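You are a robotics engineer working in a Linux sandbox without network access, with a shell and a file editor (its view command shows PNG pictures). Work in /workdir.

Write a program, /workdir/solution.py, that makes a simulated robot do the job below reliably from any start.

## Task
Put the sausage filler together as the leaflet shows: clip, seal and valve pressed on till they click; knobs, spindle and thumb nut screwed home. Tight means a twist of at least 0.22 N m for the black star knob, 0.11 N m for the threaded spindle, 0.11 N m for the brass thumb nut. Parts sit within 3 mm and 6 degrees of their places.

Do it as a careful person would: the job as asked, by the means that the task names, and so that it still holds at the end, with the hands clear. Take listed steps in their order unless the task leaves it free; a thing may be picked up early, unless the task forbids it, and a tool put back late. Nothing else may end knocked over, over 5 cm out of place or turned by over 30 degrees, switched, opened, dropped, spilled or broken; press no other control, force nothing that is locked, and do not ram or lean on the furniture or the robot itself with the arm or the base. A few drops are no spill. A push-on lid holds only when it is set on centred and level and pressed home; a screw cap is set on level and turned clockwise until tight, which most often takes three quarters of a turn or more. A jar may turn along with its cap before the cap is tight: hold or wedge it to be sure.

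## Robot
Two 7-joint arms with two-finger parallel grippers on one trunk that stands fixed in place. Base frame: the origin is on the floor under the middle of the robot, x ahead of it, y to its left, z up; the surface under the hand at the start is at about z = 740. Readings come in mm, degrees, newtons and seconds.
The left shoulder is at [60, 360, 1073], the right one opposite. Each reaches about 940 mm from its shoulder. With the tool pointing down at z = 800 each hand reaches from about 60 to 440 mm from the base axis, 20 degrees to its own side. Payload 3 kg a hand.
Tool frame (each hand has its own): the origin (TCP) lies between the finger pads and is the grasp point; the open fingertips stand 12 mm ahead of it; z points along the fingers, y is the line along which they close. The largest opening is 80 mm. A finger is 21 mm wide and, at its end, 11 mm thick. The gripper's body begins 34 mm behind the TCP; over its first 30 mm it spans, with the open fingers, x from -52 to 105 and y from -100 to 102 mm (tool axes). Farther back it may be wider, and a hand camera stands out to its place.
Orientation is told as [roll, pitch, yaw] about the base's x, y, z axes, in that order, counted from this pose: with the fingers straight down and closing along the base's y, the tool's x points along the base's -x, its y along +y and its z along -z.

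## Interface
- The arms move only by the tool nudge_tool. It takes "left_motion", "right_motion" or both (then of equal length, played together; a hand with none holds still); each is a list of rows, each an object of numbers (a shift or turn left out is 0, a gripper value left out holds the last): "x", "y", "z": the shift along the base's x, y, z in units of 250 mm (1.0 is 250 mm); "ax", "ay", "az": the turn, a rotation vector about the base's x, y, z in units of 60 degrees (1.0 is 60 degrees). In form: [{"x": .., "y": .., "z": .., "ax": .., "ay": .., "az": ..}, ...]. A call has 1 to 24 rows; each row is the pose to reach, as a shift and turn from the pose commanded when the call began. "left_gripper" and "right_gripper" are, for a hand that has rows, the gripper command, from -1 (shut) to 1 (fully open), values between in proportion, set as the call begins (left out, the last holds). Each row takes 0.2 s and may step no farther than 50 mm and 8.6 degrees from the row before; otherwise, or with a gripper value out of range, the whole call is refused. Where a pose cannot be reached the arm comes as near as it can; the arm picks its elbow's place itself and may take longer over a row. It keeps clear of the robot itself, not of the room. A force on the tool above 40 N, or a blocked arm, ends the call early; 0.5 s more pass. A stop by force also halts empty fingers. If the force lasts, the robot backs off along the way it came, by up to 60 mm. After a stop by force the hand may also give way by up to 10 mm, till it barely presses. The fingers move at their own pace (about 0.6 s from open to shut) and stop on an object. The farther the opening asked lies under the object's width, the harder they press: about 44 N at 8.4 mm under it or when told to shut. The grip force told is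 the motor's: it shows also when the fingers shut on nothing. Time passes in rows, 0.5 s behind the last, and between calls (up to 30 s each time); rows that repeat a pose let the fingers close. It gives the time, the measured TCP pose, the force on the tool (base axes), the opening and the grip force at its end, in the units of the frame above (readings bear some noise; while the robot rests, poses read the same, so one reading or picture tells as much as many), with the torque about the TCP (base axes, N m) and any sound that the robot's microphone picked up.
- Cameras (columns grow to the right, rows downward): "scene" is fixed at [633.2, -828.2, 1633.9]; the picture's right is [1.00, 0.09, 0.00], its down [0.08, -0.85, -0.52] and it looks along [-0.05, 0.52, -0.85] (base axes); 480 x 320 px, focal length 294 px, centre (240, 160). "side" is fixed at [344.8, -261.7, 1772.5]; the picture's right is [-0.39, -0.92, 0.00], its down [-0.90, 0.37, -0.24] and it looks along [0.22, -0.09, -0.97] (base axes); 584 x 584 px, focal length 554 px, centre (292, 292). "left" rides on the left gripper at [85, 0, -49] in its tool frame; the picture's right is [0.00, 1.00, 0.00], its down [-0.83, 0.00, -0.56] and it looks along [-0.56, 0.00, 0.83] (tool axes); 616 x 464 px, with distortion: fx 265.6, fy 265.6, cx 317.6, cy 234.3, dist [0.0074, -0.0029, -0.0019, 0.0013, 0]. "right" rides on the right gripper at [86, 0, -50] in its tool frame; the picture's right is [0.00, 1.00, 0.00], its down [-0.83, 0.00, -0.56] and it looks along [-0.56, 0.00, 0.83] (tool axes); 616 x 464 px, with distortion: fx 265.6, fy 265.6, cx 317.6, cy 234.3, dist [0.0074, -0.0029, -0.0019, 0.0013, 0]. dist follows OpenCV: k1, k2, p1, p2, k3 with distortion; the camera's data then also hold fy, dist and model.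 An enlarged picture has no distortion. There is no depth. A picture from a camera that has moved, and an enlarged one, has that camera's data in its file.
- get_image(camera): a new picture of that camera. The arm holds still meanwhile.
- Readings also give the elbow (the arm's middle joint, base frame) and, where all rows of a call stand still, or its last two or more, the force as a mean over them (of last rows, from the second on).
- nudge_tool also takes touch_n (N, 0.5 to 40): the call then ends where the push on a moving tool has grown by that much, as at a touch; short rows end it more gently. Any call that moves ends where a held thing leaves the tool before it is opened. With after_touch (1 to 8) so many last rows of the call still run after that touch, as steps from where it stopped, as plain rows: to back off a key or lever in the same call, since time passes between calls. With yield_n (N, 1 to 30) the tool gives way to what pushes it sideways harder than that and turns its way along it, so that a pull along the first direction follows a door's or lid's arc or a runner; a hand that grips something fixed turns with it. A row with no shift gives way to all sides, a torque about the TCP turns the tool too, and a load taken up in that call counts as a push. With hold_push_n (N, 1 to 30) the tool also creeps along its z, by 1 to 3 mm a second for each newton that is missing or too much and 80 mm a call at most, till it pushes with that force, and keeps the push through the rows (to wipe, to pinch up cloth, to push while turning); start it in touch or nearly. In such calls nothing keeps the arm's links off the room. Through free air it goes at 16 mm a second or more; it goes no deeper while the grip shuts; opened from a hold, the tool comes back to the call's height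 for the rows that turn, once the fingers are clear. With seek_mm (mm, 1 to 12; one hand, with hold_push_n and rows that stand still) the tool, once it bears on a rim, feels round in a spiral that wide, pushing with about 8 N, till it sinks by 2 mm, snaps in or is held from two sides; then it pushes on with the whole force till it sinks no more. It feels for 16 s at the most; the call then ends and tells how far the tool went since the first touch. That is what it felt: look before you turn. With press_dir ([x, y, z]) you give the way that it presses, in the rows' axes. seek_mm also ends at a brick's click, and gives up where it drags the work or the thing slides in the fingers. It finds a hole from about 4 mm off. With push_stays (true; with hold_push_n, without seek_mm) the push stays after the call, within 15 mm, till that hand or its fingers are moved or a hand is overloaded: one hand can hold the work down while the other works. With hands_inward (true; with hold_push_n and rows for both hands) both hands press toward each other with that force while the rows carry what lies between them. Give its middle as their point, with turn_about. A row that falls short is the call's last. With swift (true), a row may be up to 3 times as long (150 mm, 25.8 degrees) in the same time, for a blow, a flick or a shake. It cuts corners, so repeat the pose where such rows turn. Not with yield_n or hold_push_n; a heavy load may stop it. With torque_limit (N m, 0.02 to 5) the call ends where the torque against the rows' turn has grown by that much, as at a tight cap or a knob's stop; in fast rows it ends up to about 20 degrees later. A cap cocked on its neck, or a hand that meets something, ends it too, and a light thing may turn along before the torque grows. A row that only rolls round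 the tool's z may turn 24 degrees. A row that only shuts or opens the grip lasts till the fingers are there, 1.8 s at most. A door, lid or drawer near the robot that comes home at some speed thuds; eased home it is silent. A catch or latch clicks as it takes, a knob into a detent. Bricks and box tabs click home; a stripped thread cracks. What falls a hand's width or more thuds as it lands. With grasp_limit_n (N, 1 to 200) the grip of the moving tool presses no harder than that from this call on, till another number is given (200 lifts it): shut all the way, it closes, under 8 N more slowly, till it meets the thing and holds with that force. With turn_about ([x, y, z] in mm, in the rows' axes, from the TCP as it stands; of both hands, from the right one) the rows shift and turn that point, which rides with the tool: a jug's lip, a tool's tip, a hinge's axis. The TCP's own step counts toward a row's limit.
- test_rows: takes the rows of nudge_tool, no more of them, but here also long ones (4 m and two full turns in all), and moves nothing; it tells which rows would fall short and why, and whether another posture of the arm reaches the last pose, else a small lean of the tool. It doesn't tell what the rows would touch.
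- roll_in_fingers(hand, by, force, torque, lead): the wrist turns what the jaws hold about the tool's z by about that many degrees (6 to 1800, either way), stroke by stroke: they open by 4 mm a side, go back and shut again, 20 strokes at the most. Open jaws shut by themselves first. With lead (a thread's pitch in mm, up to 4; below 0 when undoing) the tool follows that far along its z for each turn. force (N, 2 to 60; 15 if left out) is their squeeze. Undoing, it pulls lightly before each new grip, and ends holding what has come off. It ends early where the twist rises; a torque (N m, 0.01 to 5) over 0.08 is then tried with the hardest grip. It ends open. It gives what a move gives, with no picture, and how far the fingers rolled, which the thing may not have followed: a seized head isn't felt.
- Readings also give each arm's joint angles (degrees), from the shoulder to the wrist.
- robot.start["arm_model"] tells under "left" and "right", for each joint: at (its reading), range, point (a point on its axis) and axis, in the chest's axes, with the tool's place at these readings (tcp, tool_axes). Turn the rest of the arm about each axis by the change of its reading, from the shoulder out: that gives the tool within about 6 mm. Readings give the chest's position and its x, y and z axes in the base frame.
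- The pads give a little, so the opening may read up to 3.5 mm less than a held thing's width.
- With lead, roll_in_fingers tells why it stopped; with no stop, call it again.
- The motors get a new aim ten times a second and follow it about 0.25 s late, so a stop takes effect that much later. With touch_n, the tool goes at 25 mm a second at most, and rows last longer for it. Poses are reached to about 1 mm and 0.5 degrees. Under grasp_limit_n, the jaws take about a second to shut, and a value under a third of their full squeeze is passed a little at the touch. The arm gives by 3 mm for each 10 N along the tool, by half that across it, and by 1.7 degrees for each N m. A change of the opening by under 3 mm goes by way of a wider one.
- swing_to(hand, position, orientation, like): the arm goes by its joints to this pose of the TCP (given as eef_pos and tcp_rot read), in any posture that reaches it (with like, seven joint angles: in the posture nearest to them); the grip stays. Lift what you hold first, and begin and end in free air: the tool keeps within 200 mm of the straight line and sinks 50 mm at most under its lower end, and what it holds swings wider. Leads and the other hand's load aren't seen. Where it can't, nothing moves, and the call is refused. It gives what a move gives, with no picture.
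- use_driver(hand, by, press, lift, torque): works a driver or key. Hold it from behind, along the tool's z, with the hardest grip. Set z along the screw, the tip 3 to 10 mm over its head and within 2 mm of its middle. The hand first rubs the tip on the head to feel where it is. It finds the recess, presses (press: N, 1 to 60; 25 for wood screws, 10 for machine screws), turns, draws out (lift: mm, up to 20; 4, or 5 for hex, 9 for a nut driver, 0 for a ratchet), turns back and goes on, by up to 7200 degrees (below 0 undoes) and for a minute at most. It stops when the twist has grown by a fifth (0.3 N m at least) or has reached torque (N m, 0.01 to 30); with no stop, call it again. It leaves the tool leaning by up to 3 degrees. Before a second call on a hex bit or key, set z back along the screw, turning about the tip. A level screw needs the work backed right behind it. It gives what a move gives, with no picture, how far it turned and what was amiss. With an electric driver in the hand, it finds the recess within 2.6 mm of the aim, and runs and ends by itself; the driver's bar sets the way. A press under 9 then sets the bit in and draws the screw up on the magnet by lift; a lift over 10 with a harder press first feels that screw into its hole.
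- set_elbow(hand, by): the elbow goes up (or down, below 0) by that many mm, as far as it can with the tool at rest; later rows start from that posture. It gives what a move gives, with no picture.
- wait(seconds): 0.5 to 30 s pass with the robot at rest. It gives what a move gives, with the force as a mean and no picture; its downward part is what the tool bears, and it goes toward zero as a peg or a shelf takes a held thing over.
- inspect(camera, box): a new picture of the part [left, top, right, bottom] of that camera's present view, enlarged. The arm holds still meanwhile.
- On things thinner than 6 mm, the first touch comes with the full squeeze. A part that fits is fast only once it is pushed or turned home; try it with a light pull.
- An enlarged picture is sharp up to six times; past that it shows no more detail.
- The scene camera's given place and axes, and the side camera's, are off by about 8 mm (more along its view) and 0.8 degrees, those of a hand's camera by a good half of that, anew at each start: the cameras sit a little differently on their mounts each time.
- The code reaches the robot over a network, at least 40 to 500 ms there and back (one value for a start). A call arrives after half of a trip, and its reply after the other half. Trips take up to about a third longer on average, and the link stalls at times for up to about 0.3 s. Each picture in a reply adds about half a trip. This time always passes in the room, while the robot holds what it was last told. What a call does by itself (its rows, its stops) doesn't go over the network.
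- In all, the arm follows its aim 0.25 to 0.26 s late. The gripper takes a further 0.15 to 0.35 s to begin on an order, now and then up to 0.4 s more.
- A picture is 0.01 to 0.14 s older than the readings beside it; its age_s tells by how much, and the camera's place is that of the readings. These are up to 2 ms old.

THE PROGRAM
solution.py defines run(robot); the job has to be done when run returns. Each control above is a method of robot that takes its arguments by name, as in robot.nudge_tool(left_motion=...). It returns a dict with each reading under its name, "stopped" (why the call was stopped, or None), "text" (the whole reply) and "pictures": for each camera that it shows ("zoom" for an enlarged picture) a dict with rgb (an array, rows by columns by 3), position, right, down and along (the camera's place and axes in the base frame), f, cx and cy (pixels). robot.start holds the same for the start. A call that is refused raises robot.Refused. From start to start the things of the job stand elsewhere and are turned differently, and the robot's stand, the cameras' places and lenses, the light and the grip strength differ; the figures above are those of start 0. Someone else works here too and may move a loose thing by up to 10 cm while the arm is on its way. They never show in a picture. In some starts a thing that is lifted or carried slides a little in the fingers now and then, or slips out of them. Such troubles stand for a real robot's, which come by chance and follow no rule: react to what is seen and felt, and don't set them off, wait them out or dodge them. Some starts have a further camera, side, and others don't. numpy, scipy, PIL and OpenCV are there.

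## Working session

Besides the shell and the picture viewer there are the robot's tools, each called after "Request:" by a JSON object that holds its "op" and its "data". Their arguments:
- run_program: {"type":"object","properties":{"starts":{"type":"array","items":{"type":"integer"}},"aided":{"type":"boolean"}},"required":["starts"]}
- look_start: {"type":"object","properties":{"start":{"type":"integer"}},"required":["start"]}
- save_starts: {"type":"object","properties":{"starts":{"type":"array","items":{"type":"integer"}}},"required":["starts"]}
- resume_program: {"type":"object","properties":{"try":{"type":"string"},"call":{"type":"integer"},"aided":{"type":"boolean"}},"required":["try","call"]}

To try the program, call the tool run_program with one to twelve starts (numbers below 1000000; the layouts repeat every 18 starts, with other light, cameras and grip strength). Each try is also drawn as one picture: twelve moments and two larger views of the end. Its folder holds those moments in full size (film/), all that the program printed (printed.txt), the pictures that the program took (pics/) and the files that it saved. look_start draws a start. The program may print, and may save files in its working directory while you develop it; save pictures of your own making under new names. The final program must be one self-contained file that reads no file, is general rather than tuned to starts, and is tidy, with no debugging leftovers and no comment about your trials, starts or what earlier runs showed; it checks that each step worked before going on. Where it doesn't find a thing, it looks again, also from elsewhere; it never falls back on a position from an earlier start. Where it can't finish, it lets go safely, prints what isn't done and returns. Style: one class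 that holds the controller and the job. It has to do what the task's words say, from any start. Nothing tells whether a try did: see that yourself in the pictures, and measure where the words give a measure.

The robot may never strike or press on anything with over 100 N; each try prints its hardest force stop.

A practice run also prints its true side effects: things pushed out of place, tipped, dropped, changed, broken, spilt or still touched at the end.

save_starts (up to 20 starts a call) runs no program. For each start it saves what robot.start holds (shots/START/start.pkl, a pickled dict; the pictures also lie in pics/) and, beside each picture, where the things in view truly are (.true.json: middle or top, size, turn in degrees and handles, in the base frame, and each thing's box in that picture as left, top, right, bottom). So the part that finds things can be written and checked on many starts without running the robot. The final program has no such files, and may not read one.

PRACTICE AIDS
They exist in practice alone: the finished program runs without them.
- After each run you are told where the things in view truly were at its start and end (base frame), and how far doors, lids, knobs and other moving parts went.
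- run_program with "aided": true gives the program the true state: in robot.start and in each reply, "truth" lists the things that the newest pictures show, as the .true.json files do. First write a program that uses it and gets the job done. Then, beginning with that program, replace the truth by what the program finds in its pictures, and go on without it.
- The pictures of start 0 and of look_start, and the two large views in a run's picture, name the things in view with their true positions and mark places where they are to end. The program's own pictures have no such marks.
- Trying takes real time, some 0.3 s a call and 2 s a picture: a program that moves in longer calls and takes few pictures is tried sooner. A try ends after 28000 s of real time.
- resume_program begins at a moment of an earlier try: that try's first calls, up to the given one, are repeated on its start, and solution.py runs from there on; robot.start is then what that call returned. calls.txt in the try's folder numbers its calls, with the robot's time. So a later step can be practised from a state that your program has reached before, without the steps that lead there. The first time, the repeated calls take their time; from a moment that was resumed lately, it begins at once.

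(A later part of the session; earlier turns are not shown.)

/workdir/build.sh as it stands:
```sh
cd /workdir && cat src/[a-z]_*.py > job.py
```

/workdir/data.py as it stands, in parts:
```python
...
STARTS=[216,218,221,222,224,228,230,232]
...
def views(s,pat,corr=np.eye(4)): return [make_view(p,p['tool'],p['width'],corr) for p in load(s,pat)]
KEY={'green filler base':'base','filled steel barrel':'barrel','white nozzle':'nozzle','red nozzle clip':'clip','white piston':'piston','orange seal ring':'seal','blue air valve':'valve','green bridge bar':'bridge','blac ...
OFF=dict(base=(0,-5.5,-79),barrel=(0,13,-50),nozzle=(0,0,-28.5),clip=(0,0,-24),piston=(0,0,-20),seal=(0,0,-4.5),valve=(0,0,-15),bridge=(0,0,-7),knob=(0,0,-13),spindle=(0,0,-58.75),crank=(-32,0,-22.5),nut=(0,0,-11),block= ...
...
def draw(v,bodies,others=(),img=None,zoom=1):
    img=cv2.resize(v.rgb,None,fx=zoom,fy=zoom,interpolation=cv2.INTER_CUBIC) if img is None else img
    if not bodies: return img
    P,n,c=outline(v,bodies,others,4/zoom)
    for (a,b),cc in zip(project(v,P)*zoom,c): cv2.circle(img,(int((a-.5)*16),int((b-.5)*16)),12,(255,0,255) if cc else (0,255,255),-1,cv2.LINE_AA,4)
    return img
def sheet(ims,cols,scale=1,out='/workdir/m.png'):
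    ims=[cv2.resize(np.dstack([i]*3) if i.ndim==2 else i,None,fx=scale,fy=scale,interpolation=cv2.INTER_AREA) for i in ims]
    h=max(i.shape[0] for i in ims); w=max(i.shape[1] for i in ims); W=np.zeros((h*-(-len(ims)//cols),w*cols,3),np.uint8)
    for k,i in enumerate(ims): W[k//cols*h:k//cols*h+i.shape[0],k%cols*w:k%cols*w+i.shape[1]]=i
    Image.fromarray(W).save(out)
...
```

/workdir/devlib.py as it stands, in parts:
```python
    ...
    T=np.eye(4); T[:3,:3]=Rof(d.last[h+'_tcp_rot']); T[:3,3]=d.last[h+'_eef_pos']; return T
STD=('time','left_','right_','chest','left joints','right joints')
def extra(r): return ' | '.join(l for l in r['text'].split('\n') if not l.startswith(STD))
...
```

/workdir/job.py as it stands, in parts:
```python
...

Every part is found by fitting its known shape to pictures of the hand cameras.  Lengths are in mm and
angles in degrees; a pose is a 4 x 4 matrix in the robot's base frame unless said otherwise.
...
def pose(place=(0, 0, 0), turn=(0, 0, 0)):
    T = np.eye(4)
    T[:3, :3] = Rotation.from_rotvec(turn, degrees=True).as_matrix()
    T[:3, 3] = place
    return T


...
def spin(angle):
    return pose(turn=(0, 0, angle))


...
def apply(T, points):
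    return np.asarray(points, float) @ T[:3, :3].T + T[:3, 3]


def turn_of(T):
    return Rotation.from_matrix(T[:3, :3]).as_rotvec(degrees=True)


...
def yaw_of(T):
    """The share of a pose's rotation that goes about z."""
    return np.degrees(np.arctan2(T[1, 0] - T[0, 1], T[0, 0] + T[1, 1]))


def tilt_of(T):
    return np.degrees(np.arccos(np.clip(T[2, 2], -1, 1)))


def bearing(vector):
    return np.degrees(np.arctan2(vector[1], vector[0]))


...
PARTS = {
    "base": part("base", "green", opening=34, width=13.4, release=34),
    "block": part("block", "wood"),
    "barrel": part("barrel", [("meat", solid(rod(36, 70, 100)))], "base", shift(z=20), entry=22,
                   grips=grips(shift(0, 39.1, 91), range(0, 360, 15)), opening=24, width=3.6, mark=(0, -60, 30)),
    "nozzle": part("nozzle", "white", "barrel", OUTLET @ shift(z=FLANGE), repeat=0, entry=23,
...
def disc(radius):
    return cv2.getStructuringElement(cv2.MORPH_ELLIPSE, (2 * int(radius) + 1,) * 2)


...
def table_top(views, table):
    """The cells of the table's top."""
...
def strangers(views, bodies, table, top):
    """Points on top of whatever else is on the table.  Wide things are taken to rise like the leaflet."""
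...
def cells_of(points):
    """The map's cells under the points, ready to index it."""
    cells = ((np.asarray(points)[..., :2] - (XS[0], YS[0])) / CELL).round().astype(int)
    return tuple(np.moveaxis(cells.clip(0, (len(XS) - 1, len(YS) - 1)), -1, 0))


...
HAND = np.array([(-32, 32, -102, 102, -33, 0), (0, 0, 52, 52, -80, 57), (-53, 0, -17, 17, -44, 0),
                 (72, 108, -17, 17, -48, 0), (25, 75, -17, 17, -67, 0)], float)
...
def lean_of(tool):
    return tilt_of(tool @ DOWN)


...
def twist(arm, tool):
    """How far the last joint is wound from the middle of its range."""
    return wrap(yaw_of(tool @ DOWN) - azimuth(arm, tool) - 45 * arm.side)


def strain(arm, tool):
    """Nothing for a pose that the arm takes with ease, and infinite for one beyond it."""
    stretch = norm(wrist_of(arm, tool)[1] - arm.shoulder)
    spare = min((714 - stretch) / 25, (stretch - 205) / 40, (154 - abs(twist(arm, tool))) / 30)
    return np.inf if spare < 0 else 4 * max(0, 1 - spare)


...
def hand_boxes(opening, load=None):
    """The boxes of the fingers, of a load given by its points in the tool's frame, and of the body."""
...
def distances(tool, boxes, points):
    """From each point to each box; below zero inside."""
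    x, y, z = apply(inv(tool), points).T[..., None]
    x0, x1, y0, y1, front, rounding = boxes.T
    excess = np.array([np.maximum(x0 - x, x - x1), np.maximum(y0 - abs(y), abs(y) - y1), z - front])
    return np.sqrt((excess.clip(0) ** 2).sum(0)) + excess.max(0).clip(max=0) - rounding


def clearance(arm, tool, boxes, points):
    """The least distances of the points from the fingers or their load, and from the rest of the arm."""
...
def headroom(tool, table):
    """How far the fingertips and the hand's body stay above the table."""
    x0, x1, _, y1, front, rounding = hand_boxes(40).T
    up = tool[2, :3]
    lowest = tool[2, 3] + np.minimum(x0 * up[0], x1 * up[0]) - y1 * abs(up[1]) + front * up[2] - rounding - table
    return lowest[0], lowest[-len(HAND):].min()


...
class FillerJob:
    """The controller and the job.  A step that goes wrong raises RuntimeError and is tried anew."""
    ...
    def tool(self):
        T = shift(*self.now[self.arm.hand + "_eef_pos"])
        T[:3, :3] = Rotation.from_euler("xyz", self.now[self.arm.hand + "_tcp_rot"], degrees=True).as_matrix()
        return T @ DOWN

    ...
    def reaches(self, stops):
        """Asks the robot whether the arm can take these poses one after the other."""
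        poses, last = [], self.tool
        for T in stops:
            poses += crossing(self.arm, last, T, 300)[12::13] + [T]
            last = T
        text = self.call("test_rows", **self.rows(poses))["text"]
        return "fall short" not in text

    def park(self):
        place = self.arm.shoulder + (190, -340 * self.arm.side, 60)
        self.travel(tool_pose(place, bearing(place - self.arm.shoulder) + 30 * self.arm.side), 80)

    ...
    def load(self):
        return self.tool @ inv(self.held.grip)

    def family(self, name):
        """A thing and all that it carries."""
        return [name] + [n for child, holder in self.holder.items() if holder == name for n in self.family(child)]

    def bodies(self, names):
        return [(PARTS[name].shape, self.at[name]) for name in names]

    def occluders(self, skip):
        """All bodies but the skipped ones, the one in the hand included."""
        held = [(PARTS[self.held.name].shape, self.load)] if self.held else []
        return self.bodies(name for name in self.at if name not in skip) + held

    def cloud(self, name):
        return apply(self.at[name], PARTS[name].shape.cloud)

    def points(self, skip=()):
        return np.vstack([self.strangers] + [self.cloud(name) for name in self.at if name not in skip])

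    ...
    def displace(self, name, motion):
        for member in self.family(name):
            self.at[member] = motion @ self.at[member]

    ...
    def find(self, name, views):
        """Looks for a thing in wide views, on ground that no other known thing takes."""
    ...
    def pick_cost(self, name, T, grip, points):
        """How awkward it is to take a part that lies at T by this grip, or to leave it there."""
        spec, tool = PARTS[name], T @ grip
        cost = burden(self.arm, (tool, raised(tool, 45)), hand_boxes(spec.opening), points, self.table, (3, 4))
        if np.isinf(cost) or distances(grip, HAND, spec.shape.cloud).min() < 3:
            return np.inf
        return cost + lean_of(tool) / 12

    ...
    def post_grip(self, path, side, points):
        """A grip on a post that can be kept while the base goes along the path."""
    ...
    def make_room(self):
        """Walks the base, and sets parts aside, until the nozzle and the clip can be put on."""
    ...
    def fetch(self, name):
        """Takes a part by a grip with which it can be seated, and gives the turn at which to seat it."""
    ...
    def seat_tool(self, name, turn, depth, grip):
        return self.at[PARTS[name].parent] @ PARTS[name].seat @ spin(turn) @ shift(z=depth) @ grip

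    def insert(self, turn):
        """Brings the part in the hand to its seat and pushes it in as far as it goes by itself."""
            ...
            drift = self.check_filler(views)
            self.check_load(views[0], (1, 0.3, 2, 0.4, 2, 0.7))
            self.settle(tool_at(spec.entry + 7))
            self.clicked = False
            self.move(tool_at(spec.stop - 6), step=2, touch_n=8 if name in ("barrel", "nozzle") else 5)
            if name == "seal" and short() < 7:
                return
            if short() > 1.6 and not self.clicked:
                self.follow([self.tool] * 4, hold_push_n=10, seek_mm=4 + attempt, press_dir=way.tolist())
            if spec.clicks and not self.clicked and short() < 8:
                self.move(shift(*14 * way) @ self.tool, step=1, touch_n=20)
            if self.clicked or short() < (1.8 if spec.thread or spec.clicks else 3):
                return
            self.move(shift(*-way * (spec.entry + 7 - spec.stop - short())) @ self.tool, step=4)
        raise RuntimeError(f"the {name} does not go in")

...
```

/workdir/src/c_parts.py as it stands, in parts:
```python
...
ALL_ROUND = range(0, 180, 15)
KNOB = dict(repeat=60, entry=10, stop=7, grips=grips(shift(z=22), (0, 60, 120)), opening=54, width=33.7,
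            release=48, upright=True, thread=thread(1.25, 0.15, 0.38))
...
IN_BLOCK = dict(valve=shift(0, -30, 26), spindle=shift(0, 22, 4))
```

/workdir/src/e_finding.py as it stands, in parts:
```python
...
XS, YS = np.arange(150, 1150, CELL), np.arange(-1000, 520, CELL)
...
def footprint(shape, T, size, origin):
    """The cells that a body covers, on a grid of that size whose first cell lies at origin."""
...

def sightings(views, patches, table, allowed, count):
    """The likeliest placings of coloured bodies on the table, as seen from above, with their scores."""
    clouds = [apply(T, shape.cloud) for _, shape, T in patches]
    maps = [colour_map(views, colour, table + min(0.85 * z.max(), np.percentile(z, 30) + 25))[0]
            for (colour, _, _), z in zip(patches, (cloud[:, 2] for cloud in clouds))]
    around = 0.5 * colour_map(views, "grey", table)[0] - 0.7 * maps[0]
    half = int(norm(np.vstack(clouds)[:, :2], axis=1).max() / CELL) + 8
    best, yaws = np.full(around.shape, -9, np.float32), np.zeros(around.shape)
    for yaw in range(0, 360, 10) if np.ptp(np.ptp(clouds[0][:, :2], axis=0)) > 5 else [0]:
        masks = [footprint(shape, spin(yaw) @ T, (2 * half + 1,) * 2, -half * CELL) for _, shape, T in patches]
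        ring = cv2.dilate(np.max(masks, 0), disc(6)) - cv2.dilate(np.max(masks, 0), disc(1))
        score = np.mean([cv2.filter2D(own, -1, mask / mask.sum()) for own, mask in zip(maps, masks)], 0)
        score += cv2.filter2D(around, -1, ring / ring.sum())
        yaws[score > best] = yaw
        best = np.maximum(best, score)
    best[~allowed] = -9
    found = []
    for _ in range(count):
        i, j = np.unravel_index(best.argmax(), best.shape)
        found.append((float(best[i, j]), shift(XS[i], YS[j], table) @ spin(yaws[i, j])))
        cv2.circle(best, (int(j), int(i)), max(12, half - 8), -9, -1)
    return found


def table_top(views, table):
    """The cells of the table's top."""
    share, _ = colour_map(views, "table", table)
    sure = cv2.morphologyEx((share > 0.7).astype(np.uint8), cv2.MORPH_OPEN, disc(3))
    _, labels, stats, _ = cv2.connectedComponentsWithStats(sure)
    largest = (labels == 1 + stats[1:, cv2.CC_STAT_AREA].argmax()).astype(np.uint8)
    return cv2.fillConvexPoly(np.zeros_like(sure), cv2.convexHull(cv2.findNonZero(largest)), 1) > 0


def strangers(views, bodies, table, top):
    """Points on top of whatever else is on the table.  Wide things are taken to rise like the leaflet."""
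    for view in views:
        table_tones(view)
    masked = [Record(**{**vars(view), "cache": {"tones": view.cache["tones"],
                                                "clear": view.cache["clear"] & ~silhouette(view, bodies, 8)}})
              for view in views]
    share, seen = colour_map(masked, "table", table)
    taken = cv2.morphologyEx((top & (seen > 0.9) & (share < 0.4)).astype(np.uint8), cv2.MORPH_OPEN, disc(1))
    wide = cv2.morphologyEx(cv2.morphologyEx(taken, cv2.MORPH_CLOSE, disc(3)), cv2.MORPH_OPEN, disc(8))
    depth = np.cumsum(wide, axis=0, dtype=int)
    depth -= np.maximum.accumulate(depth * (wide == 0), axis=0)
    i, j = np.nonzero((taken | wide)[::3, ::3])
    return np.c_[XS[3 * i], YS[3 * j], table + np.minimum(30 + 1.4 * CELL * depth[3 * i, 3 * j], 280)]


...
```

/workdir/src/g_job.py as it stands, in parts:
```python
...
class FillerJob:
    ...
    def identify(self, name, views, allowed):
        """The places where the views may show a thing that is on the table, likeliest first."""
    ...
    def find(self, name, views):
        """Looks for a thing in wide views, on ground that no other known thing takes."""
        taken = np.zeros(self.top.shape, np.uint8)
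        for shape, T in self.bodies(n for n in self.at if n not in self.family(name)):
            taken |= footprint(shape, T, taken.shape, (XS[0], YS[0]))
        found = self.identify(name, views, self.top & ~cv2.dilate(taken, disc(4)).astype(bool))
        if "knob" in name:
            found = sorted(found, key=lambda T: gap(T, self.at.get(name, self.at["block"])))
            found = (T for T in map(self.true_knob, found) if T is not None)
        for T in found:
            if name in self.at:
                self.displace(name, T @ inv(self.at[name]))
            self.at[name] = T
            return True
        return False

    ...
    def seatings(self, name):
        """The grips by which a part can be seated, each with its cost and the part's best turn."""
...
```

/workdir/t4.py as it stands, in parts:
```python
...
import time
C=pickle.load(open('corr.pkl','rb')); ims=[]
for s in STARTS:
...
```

```bash
cd /workdir; cat > dev.py <<'E'
import pickle,time,os,re,traceback
import job
from job import *
from data import KEY,OFF,draw
np.set_printoptions(precision=1,suppress=True,linewidth=200)
STD=('time','left_','right_','chest','left joints','right joints')
def short(t):
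    t=' | '.join(l for l in t.split('\n') if not l.startswith(STD))
    t=re.sub(r'\(\w+ hand\): the force on the tool changed by as much as was asked[^|]*','TOUCH',t)
    return re.sub(r'; the commanded pose[^|]*','',t)
class Dev(FillerJob):
    def __init__(s,robot,state=None):
        s.n=0; s.k=0; s.truth=[]; s.t0=time.time()
        if state:
            s.__dict__.update(pickle.load(open(state,'rb'))); s.robot=robot
        else: FillerJob.__init__(s,robot)
    def say(s,*a): print(f'[{s.n} {s.now["time"]:.0f}s]',*a,flush=True)
    def dump(s,tag):
        d={k:v for k,v in s.__dict__.items() if k!='robot'}; d['now']={k:v for k,v in s.now.items() if k!='pictures'}
        pickle.dump(d,open(f'state_{s.n}_{tag.replace(" ","")}.pkl','wb'))
    def call(s,control,**a):
        s.n+=1
        r=FillerJob.call(s,control,**a)
        if control=='inspect':
            s.truth=r.get('truth') or []
            s.__dict__.setdefault('alltruth',{}).update({(t['name'],round(t['centre'][1]/40) if 'star' in t['name'] else 0):t for t in s.truth})
        elif short(r['text']) and not (control=='test_rows' and 'fall short' not in r['text']):
            s.say('   ',control,s.tool[:3,3],'w',s.width,{k:v for k,v in a.items() if 'motion' not in k and k!='press_dir'},short(r['text'])[:230])
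        return r
    def look(s,*a):
        s.view=FillerJob.look(s,*a); s.recent=(getattr(s,'recent',[])+[s.view])[-2:]; return s.view
    def dump_clean(s,tag):
        v,r=s.__dict__.pop('view',0),s.__dict__.pop('recent',0); s.dump(tag)
    def error(s,name,T,truth=None):
        k=name.split()[0]; c=apply(T,-np.array(OFF[k]))
        ts=[t for t in (s.truth if truth is None else truth) if KEY.get(t['name'])==k]
        if not ts: return ''
        t=min(ts,key=lambda t:norm(c-t['centre'])); rep=PARTS[name].repeat
        yaw=bearing(-T[:3,2]) if k=='nozzle' else yaw_of(T)+(30 if k=='knob' else 0)
        rep=360 if k=='nozzle' else rep
        return f"err {c-t['centre']} yaw {(yaw-t['yaw']+rep/2)%rep-rep/2 if rep else 0:.1f} tilt {tilt_of(T):.1f}/{t['tilt']}"
    def note(s,tag,name,T,view=None,bodies=None):
        s.k+=1; s.say(f'  #{s.k}',tag,name,T[:3,3],f'q{LAST[0]:.2f}',s.error(name,T))
        im=draw(view or s.view,bodies or [(PARTS[name].shape,T)],s.occluders([name] if bodies is None else s.family('base')) if not(s.held and s.held.name==name) else s.bodies(s.at))
        cv2.imwrite(f'o{s.k:03d}_{tag}_{name.replace(" ","")}.jpg',im[...,::-1])
    def measure(s,name):
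        try: FillerJob.measure(s,name)
        finally: s.note('measure',name,s.at[name])
    def check_load(s,view,*a):
        g=s.held.grip; r=FillerJob.check_load(s,view,*a); d=g@inv(s.held.grip)
        s.note('load',s.held.name,s.load,view); s.say('      grip change',d[:3,3],turn_of(d)); return r
    def check_filler(s,views):
        m=np.eye(4)
        try: m=FillerJob.check_filler(s,views)
        finally: s.note('filler','base',m@s.at['base'],views[-1],[(a,m@b) for a,b in s.bodies(s.family('base'))])
        return m
    def review(s,name):
        try: return FillerJob.review(s,name)
        finally: s.note('review',name,s.at[name],s.recent[0])
    def true_knob(s,g):
        r=FillerJob.true_knob(s,g); s.say('knob?',g[:2,3],r is not None,LAST[:2]); return r
    def calibrate(s):
        FillerJob.calibrate(s); s.say('calibrated',s.arm.correction[:3,3],turn_of(s.arm.correction),'table',round(s.table,1),LAST[0],s.error('base',s.at['base']))
    def survey(s):
        FillerJob.survey(s)
        for n in s.at: s.say('   ',n,s.at[n][:3,3],s.error(n,s.at[n],list(s.alltruth.values())))
        s.dump_clean('survey')
    def mount(s,name,*a):
        s.dump_clean(name); s.say('=====',name,f'real {time.time()-s.t0:.0f}s'); return FillerJob.mount(s,name,*a)
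    def pick(s,name,grip):
        T=s.at[name]@grip; s.say('pick',name,f'twist {twist(s.arm,T):.0f} lean {lean_of(T):.0f}'); return FillerJob.pick(s,name,grip)
    def set_down(s,T): s.say('set down',T[:3,3]); return FillerJob.set_down(s,T)
    def pivot_base(s,side,path): s.say('pivot',side,path[-1][:2,3],round(yaw_of(path[-1]))); return FillerJob.pivot_base(s,side,path)
    def search_table(s,name,*a): s.say('SEARCH',name); return FillerJob.search_table(s,name,*a)
LAST=[0,0]
_fit=job.fit
def fit(*a,**k):
    r=_fit(*a,**k); LAST[:]=[round(float(r.quality),2),LAST[0]]; return r
job.fit=fit
E
cat > solution.py <<'E'
import sys; sys.path.insert(0,'/workdir')
from dev import *
def run(robot):
    j=Dev(robot)
    j.arm=j.arms['left']; j.park(); j.arm=j.arms['right']; j.survey(); j.say(time.time()-j.t0)
E
cat > last.sh <<'E'
# prints the log of the newest run of a start
d=$(ls -d runs/*_start$1 | tail -1); echo $d; cat $d/printed.txt | cut -c1-${2:-220}
E
```

```text
(no output)
```

Request:
{"op": "run_program", "data": {"starts": [4], "aided": true}}

```text
start 4: the program ran to its end; ended at 82 s after 38 calls; force stops 0; side effects: none; picture: runs/026_start4/film.png
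truly, at the start (base frame, mm): green filler base middle [655.0, -135.0, 819.0], turned -92.0 degrees; filled steel barrel middle [626.0, 86.0, 790.0], turned -161.0 degrees; white nozzle middle [480.0, -177.0, 754.0], turned 98.0 degrees; white piston middle [357.0, 84.0, 760.0], turned -1.0 degrees; green bridge bar middle [378.0, -417.0, 747.0], turned -114.0 degrees; crank middle [598.0, -562.0, 762.0], turned -27.0 degrees; red nozzle clip middle [719.0, -333.0, 764.0], turned 108.0 degrees; orange seal ring middle [460.0, 133.0, 744.0], turned 25.0 degrees; blue air valve middle [522.0, -314.0, 781.0], turned -108.0 degrees; black star knob middle [426.0, -73.0, 753.0], turned -1.0 degrees; black star knob middle [518.0, -53.0, 753.0], turned -99.0 degrees; threaded spindle middle [572.0, -330.0, 803.0], turned -108.0 degrees; brass thumb nut middle [405.0, -256.0, 751.0], turned -111.0 degrees; spindle block middle [551.0, -324.0, 757.0], turned -108.0 degrees; black crown knob middle [498.0, 315.0, 753.0], turned -90.0 degrees; three-armed crown middle [403.0, 285.0, 749.0], turned -90.0 degrees
truly, at the end (base frame, mm): green filler base middle [655.0, -135.0, 819.0], turned -92.0 degrees; filled steel barrel middle [626.0, 86.0, 790.0], turned -161.0 degrees; white nozzle middle [480.0, -177.0, 754.0], turned 98.0 degrees; white piston middle [357.0, 84.0, 760.0], turned -1.0 degrees; green bridge bar middle [378.0, -417.0, 747.0], turned -114.0 degrees; crank middle [598.0, -562.0, 762.0], turned -27.0 degrees; red nozzle clip middle [719.0, -333.0, 764.0], turned 108.0 degrees; orange seal ring middle [460.0, 133.0, 744.0], turned 25.0 degrees; blue air valve middle [522.0, -314.0, 781.0], turned -108.0 degrees; black star knob middle [426.0,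 -73.0, 753.0], turned -1.0 degrees; black star knob middle [518.0, -53.0, 753.0], turned -99.0 degrees; threaded spindle middle [572.0, -330.0, 803.0], turned -108.0 degrees; brass thumb nut middle [405.0, -256.0, 751.0], turned -111.0 degrees; spindle block middle [551.0, -324.0, 757.0], turned -108.0 degrees; three-armed crown middle [403.0, 285.0, 749.0], turned -90.0 degrees; carrot round middle [395.0, 725.0, 761.0], turned -53.0 degrees
[17 39s]     nudge_tool [ 499.7 -450.4  751.5] w 40.0 {'touch_n': 3} stopped in row 14 TOUCH
[31 60s] calibrated [ 1.7  4.1 -5.4] [-0.2 -0.2  0.1] table 739.5 0.75 err [ 0.2 -0.  -1.2] yaw 0.5 tilt 0.0/0
[34 77s] knob? [518.1 -54.5] True [0.71, 0.98]
[38 82s] knob? [427.4 -73.8] True [0.69, 0.99]
[38 82s]     base [ 649.7 -134.9  738.8] err [ 0.2 -0.  -1.2] yaw 0.5 tilt 0.0/0
[38 82s]     block [ 552.5 -324.5  739.5] err [ 1.5 -0.5 -0.5] yaw -0.1 tilt 0.0/0
[38 82s]     valve [ 524.  -315.2  765.5] err [ 2.  -1.2 -0.5] yaw 0.0 tilt 0.0/0
[38 82s]     spindle [ 573.4 -331.3  743.5] err [ 1.4 -1.3 -0.7] yaw -0.1 tilt 0.0/0
[38 82s]     barrel [631.2  75.1 739.5] err [ 1.3  1.4 -0.5] yaw -1.3 tilt 0.0/0
[38 82s]     piston [357.9  84.2 739.5] err [ 0.9  0.2 -0.5] yaw -0.5 tilt 0.0/0
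[38 82s]     seal [460.4 132.6 739.5] err [ 0.4 -0.4  0. ] yaw 0.0 tilt 0.0/0
[38 82s]     bridge [ 379.4 -418.7  739.5] err [ 1.4 -1.7 -0.5] yaw 0.0 tilt 0.0/0
[38 82s]     nozzle [ 477.  -150.4  756.2] err [ 1.4 -1.4 -1.2] yaw 0.8 tilt 96.8/97
[38 82s]     crank [ 571.7 -549.5  739.5] err [ 2.2 -2.2  0. ] yaw -0.2 tilt 0.0/0
[38 82s]     clip [ 720.1 -332.3  739.5] err [ 1.1  0.7 -0.5] yaw 1.2 tilt 0.0/0
[38 82s]     nut [ 406.  -257.3  739.5] err [ 1.  -1.3 -0.5] yaw 0.0 tilt 0.0/0
[38 82s]     knob 1 [518.3 -54.  739.5] err [ 0.3 -1.  -0.5] yaw -29.1 tilt 0.0/0
[38 82s]     knob 2 [426.6 -72.8 739.5] err [ 0.6  0.2 -0.5] yaw -29.5 tilt 0.0/0
[38 82s] 49.51211476325989
```

```bash
cd /workdir; sed -i "s/yaw_of(T)+(30 if k=='knob' else 0)/yaw_of(T)/" dev.py; sed -i 's/grips(shift(z=22), (0, 60, 120))/grips(shift(z=22), (30, 90, 150))/' src/c_parts.py; sh build.sh
cat > mk.py <<'E'
from data import *
import dev
C=pickle.load(open('corr.pkl','rb')); ims=[]
for s in STARTS:
    j=dev.Dev(None,'runs/026_start4/state_38_survey.pkl'); V=views(s,'wide?',C[s]); j.table=740; j.top=table_top(V,740); j.at={}; j.holder={}
    j.true_knob=lambda T:T if T[1,3]<100 else None
    j.find('base',V); j.at['block']=np.eye(4)
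    for n,seat in IN_BLOCK.items(): j.at[n],j.holder[n]=seat,'block'
    for n in ("block", "barrel", "piston", "seal", "bridge", "nozzle", "crank", "clip", "nut", "knob 1", "knob 2"):
        if not j.find(n,V): print('missing',n)
    j.strangers=strangers(V,j.bodies(j.at),740,j.top); del j.true_knob
    th=[t for p in load(s,'wide?') for t in p['truth']]
    print(s,[(n,j.error(n,j.at[n],th)) for n in j.at if norm(eval(j.error(n,j.at[n],th)[4:].split(']')[0].replace('[','').strip().replace('  ',' ').replace('  ',' ').replace(' ',',')))>5])
    pickle.dump({k:v for k,v in j.__dict__.items() if k!='robot'},open(f'lay{s%18}.pkl','wb'))
    im=np.dstack([j.top*90]*3).astype(np.uint8)
    for p in j.strangers: cv2.circle(im,tuple(int(c) for c in cells_of(p)[::-1]),1,(255,int(p[2]-760),0),-1)
    for n in j.at: im[cells_of(j.cloud(n))]=(0,255,255)
    ims.append(im[::-1,::-1])
sheet(ims,3,.8)
E
python mk.py
```

```text
216 []
218 []
221 []
222 [('knob 2', 'err [-0.7 -5.1  0. ] yaw 9.3 tilt 0.0/0')]
224 []
228 []
230 []Traceback (most recent call last):
  File "/workdir/mk.py", line 13, in <module>
    print(s,[(n,j.error(n,j.at[n],th)) for n in j.at if norm(eval(j.error(n,j.at[n],th)[4:].split(']')[0].replace('[','').strip().replace('  ',' ').replace('  ',' ').replace(' ',',')))>5])
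                                                             ~~~~^^^^^^^^^^^^^^^^^^^^^^^^^^^^^^^^^^^^^^^^^^^^^^^^^^^^^^^^^^^^^^^^^^^^^^^^^^^^^^^^^^^^^^^^^^^^^^^^^^^^^^^^^^^^^^^^^^^^^^
  File "<string>", line 0
    
SyntaxError: invalid syntax
```

View /workdir/m.png

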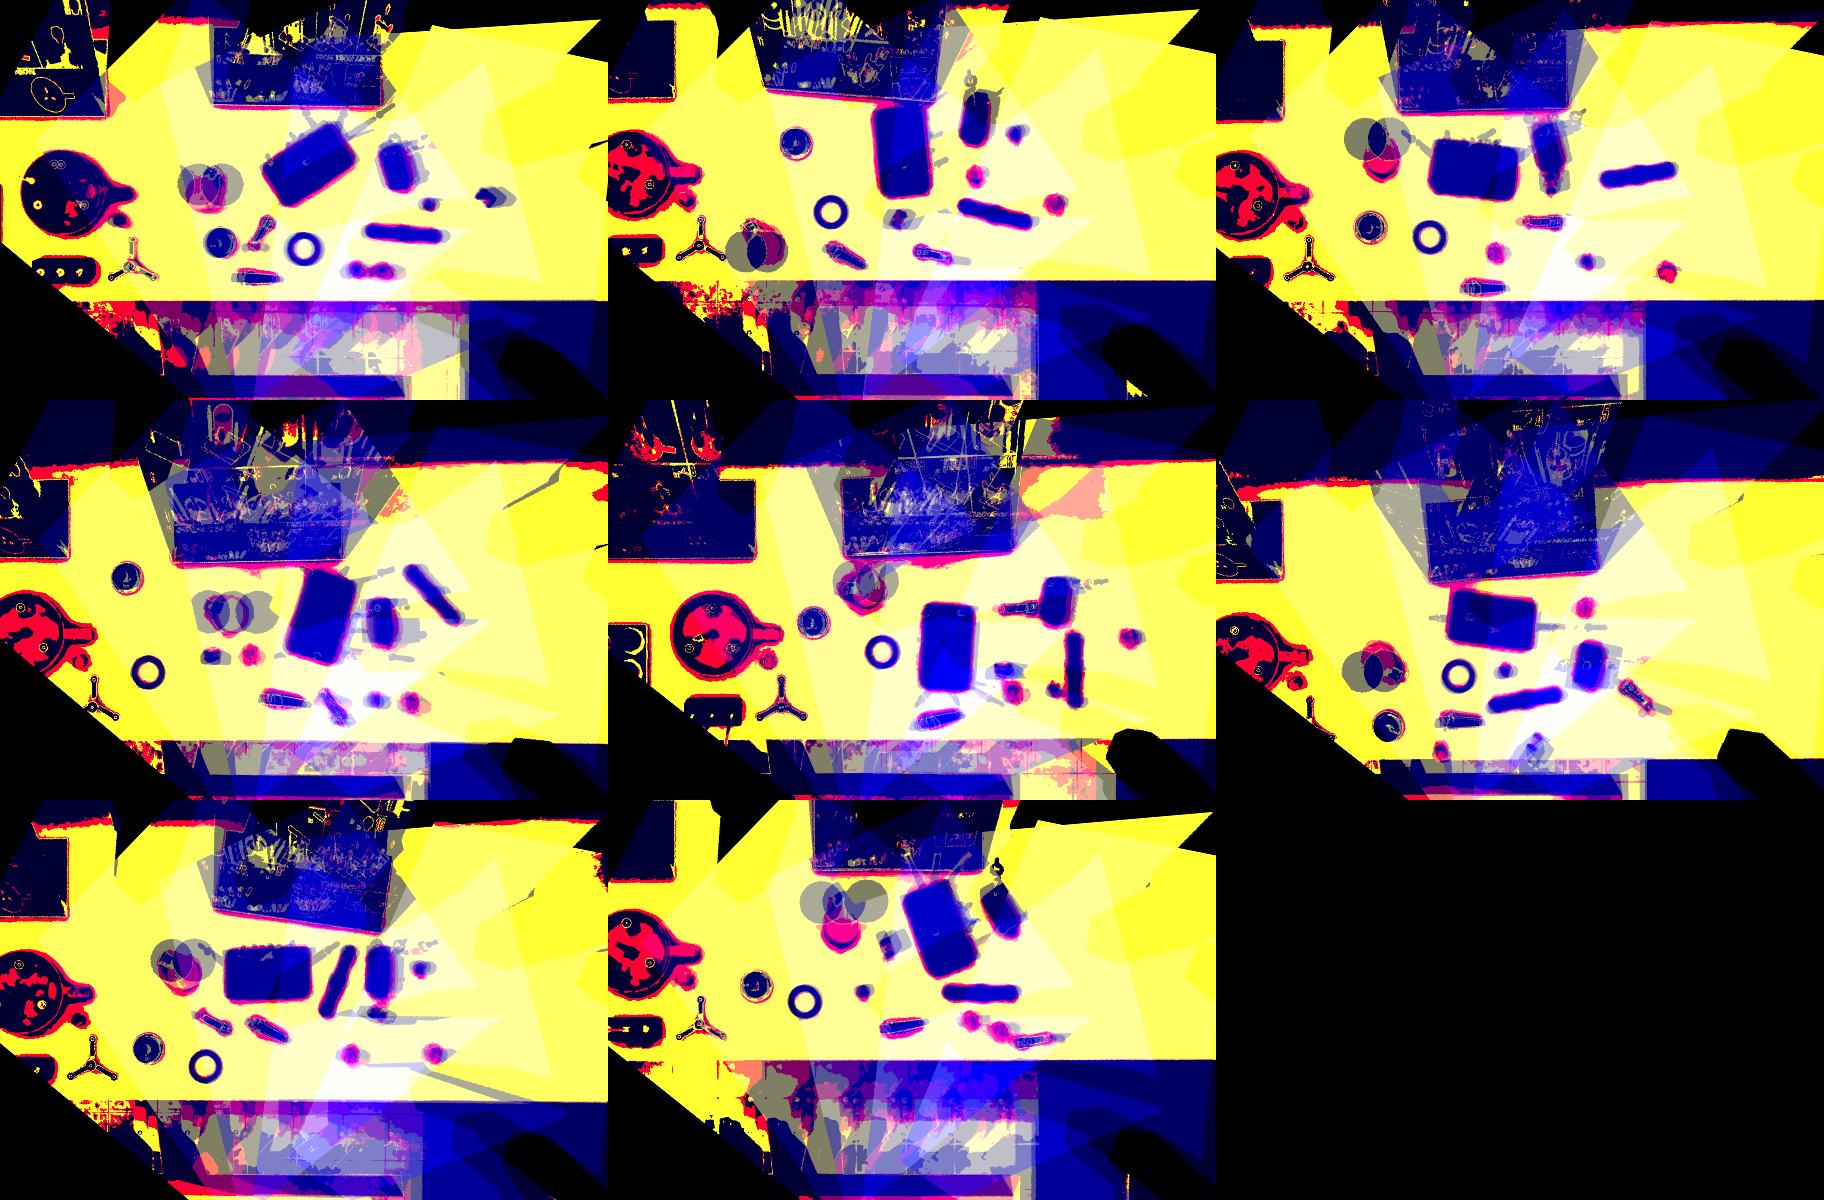

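```bash
cd /workdir; sed -i '/^    print(s,\[(n,j.error/d' mk.py; sed -i 's/sheet(ims,3,.8)/sheet(ims,3,.7)/' mk.py; python mk.py; cp runs/026_start4/state_38_survey.pkl lay4.pkl
cat > dry.py <<'E'
import sys,time
from dev import *
class Dry(Dev):
    def say(s,*a): s.log.append(' '.join(map(str,a)))
    def reaches(s,stops): return True
    def study(s,n): pass
    def pick(s,n,g):
        T=s.at[n]@g; s.say(f'{n}(t{twist(s.arm,T):.0f} l{lean_of(T):.0f} c{s.pick_cost(n,s.at[n],g,s.points([n])):.0f})'); s.held=Record(name=n,grip=g); del s.at[n]; s.holder.pop(n,0)
    def set_down(s,T): s.say('ASIDE',T[:2,3].round()); s.at[s.held.name]=T; s.held=None
    def pivot_base(s,side,path): s.say('PIVOT',int(side),path[-1][:2,3].round(),round(yaw_of(path[-1])),'l%.0f'%lean_of(s.post_grip(path,side,s.points(s.family('base'))))); s.displace('base',path[-1]@inv(s.at['base']))
    def mount(s,n):
        sp=PARTS[n]
        if n in('barrel','nozzle','clip'): s.make_room()
        turn=s.fetch(n); g=s.held.grip; T=s.seat_tool(n,turn,sp.stop,g)
        s.say(f'>t{twist(s.arm,T):.0f}',np.round(clearance(s.arm,T,hand_boxes(sp.release),s.points())).astype(int),'|')
        s.at[n]=s.at[sp.parent]@sp.seat@spin(0 if sp.thread else turn); s.holder[n]=sp.parent; s.held=None
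def dry(f,prep=None):
    j=Dry(None,f); j.log=[]; t=time.time()
    if prep: prep(j)
    try:
        for n in STEPS: j.mount(n)
    except RuntimeError as e: j.say('FAILED',e)
    print(f,f'{time.time()-t:.0f}s',' '.join(j.log),flush=True); return j
if __name__=='__main__':
    for a in sys.argv[1:]: dry(f'lay{a}.pkl' if a.isdigit() else a)
E
timeout 500 python dry.py 4 0 8
```

```text
lay4.pkl 3s barrel(t-68 l0 c1) >t21 [51 18] | nozzle(t34 l7 c6) >t-72 [24  7] | clip(t-26 l25 c6) >t-74 [11  9] | piston(t107 l0 c1) >t-7 [ 8 21] | seal(t-111 l0 c1) >t53 [ 0 26] | valve(t75 l18 c4) >t-24 [ 1 13] | bridge(t32 l0 c1) >t23 [ 9 39] | knob 1(t-147 l0 c5) >t119 [17 52] | knob 2(t-114 l0 c1) >t107 [17 49] | spindle(t24 l0 c1) >t113 [55 60] | crank(t128 l0 c1) >t23 [ 6 25] | nut(t-62 l0 c1) >t53 [15 33] |
lay0.pkl 3s PIVOT -1 [ 668. -261.] 73 l0 barrel(t-15 l0 c1) >t20 [51 18] | nozzle(t13 l7 c9) >t112 [24  7] | clip(t-50 l25 c3) >t-66 [11 10] | piston(t57 l0 c1) >t-11 [ 8 21] | seal(t76 l0 c1) >t49 [ 0 26] | valve(t-15 l18 c5) >t-24 [ 1 13] | bridge(t55 l0 c2) >t19 [ 9 39] | knob 1(t39 l0 c1) >t103 [17 52] | knob 2(t33 l0 c1) >t115 [17 49] | spindle(t85 l0 c1) >t124 [55 60] | crank(t-99 l0 c2) >t-71 [ 6 25] | nut(t33 l0 c1) >t124 [16 37] |
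lay8.pkl 13s seal(t-8 l0 c1) ASIDE [450. -25.] PIVOT 1 [ 533. -346.] -168 l0 barrel(t-70 l0 c1) >t-39 [51 18] | nozzle(t-134 l0 c5) ASIDE [ 398. -747.] nozzle(t108 l14 c2) >t-140 [24 13] | knob 2(t-10 l0 c2) ASIDE [ 400. -775.] FAILED there is no way to take the clip
```

View /workdir/m.png

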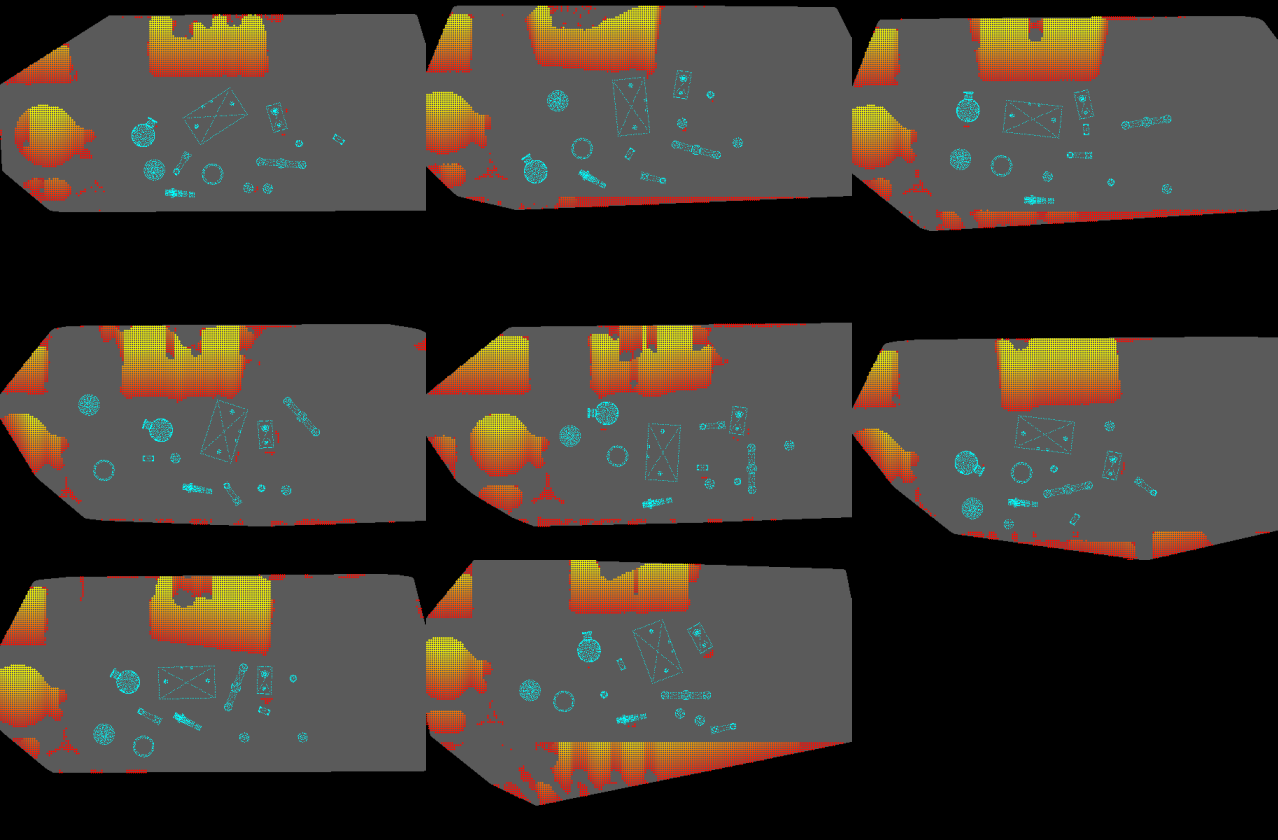

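```bash
cd /workdir; python - <<'E'
s=open('src/e_finding.py').read()
s=s.replace('''    return cv2.fillConvexPoly(np.zeros_like(sure), cv2.convexHull(cv2.findNonZero(largest)), 1) > 0
''','''    columns = np.nonzero(largest.any(0))[0]
    front = largest.argmax(0)[columns]
    slope = np.median((front[80:] - front[:-80]) / (columns[80:] - columns[:-80]))
    largest[np.arange(len(XS))[:, None] < slope * np.arange(len(YS)) + np.median(front - slope * columns)] = 0
    return cv2.fillConvexPoly(np.zeros_like(sure), cv2.convexHull(cv2.findNonZero(largest)), 1) > 0
''').replace('"""The cells of the table\'s top."""','"""The cells of the table\'s top, whose front edge is straight."""')
s=s.replace('''    taken = cv2.morphologyEx((top & (seen > 0.9) & (share < 0.4)).astype(np.uint8), cv2.MORPH_OPEN, disc(1))
    wide = cv2.morphologyEx(cv2.morphologyEx(taken, cv2.MORPH_CLOSE, disc(3)), cv2.MORPH_OPEN, disc(8))
''','''    taken = cv2.morphologyEx((top & (seen > 0.9) & (share < 0.4)).astype(np.uint8), cv2.MORPH_OPEN, disc(1))
    wide = cv2.morphologyEx(cv2.morphologyEx(taken, cv2.MORPH_CLOSE, disc(4)), cv2.MORPH_OPEN, disc(8))
    taken[cv2.dilate(ground_of(bodies), disc(14)) > 0] = 0
''')
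s=s.replace('''def sightings(''','''def ground_of(bodies):
    """The map's cells that the bodies cover."""
    size = len(XS), len(YS)
    return np.max([np.zeros(size, np.uint8)] + [footprint(*body, size, (XS[0], YS[0])) for body in bodies], axis=0)


def sightings(''')
open('src/e_finding.py','w').write(s)
s=open('src/g_job.py').read()
s=s.replace('''        taken = np.zeros(self.top.shape, np.uint8)
        for shape, T in self.bodies(n for n in self.at if n not in self.family(name)):
            taken |= footprint(shape, T, taken.shape, (XS[0], YS[0]))
        found = self.identify(name, views, self.top & ~cv2.dilate(taken, disc(4)).astype(bool))
''','''        taken = ground_of(self.bodies(n for n in self.at if n not in self.family(name)))
        found = self.identify(name, views, self.top & (cv2.dilate(taken, disc(4)) == 0))
''')
open('src/g_job.py','w').write(s)
E
sh build.sh; python mk.py; cat > t5.py <<'E'
from dry import *
j=dry('lay8.pkl')
n='clip'; print(j.at[n][:3,3],yaw_of(j.at[n]))
for g in PARTS[n].grips:
    T=j.at[n]@g; print(round(lean_of(T)),round(twist(j.arm,T)),strain(j.arm,T),np.round(clearance(j.arm,T,hand_boxes(56),j.points([n]))),np.round(headroom(T,740)),distances(g,HAND,PARTS[n].shape.cloud).min().round())
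print([(round(c),round(lean_of(g))) for c,g,t in j.seatings(n)])
E
python t5.py
```

```text
lay8.pkl 21s seal(t-8 l0 c1) ASIDE [400. -50.] PIVOT 1 [ 533. -346.] -168 l0 barrel(t-70 l0 c1) >t-39 [51 18] | nozzle(t43 l5 c5) ASIDE [ 448. -784.] nozzle(t51 l14 c2) >t-140 [24 13] | knob 2(t-10 l0 c2) ASIDE [ 525. -550.] knob 2(t-39 l0 c2) ASIDE [ 425. -775.] FAILED there is no way to take the clip
[ 478.5 -468.8  740. ] 91.04860853827336
0 151 3.56268751678806 [11. -7.] [30. 65.] 24.0
0 -29 0 [11. -7.] [30. 65.] 24.0
18 153 3.920358107259115 [10. -7.] [27. 61.] 22.0
18 -31 0 [ 11. -21.] [27. 61.] 22.0
18 149 3.29426598433062 [ 11. -21.] [27. 54.] 22.0
18 -27 0 [10. -7.] [27. 54.] 22.0
25 155 inf [ 9. -5.] [27. 58.] 21.0
25 -32 0 [ 11. -25.] [27. 58.] 21.0
25 148 3.2118046856688274 [ 11. -25.] [27. 40.] 21.0
25 -25 0 [ 9. -5.] [27. 40.] 21.0
33 156 inf [10. -2.] [26. 50.] 21.0
33 -33 0 [ 10. -27.] [26. 50.] 21.0
33 147 3.131011936997773 [ 10. -27.] [26. 23.] 21.0
33 -24 0 [10. -2.] [26. 23.] 21.0
[(5, 18), (5, 18), (9, 18), (9, 18), (3, 25), (3, 25), (6, 25), (6, 25), (2, 33), (2, 33), (5, 33), (5, 33)]
```

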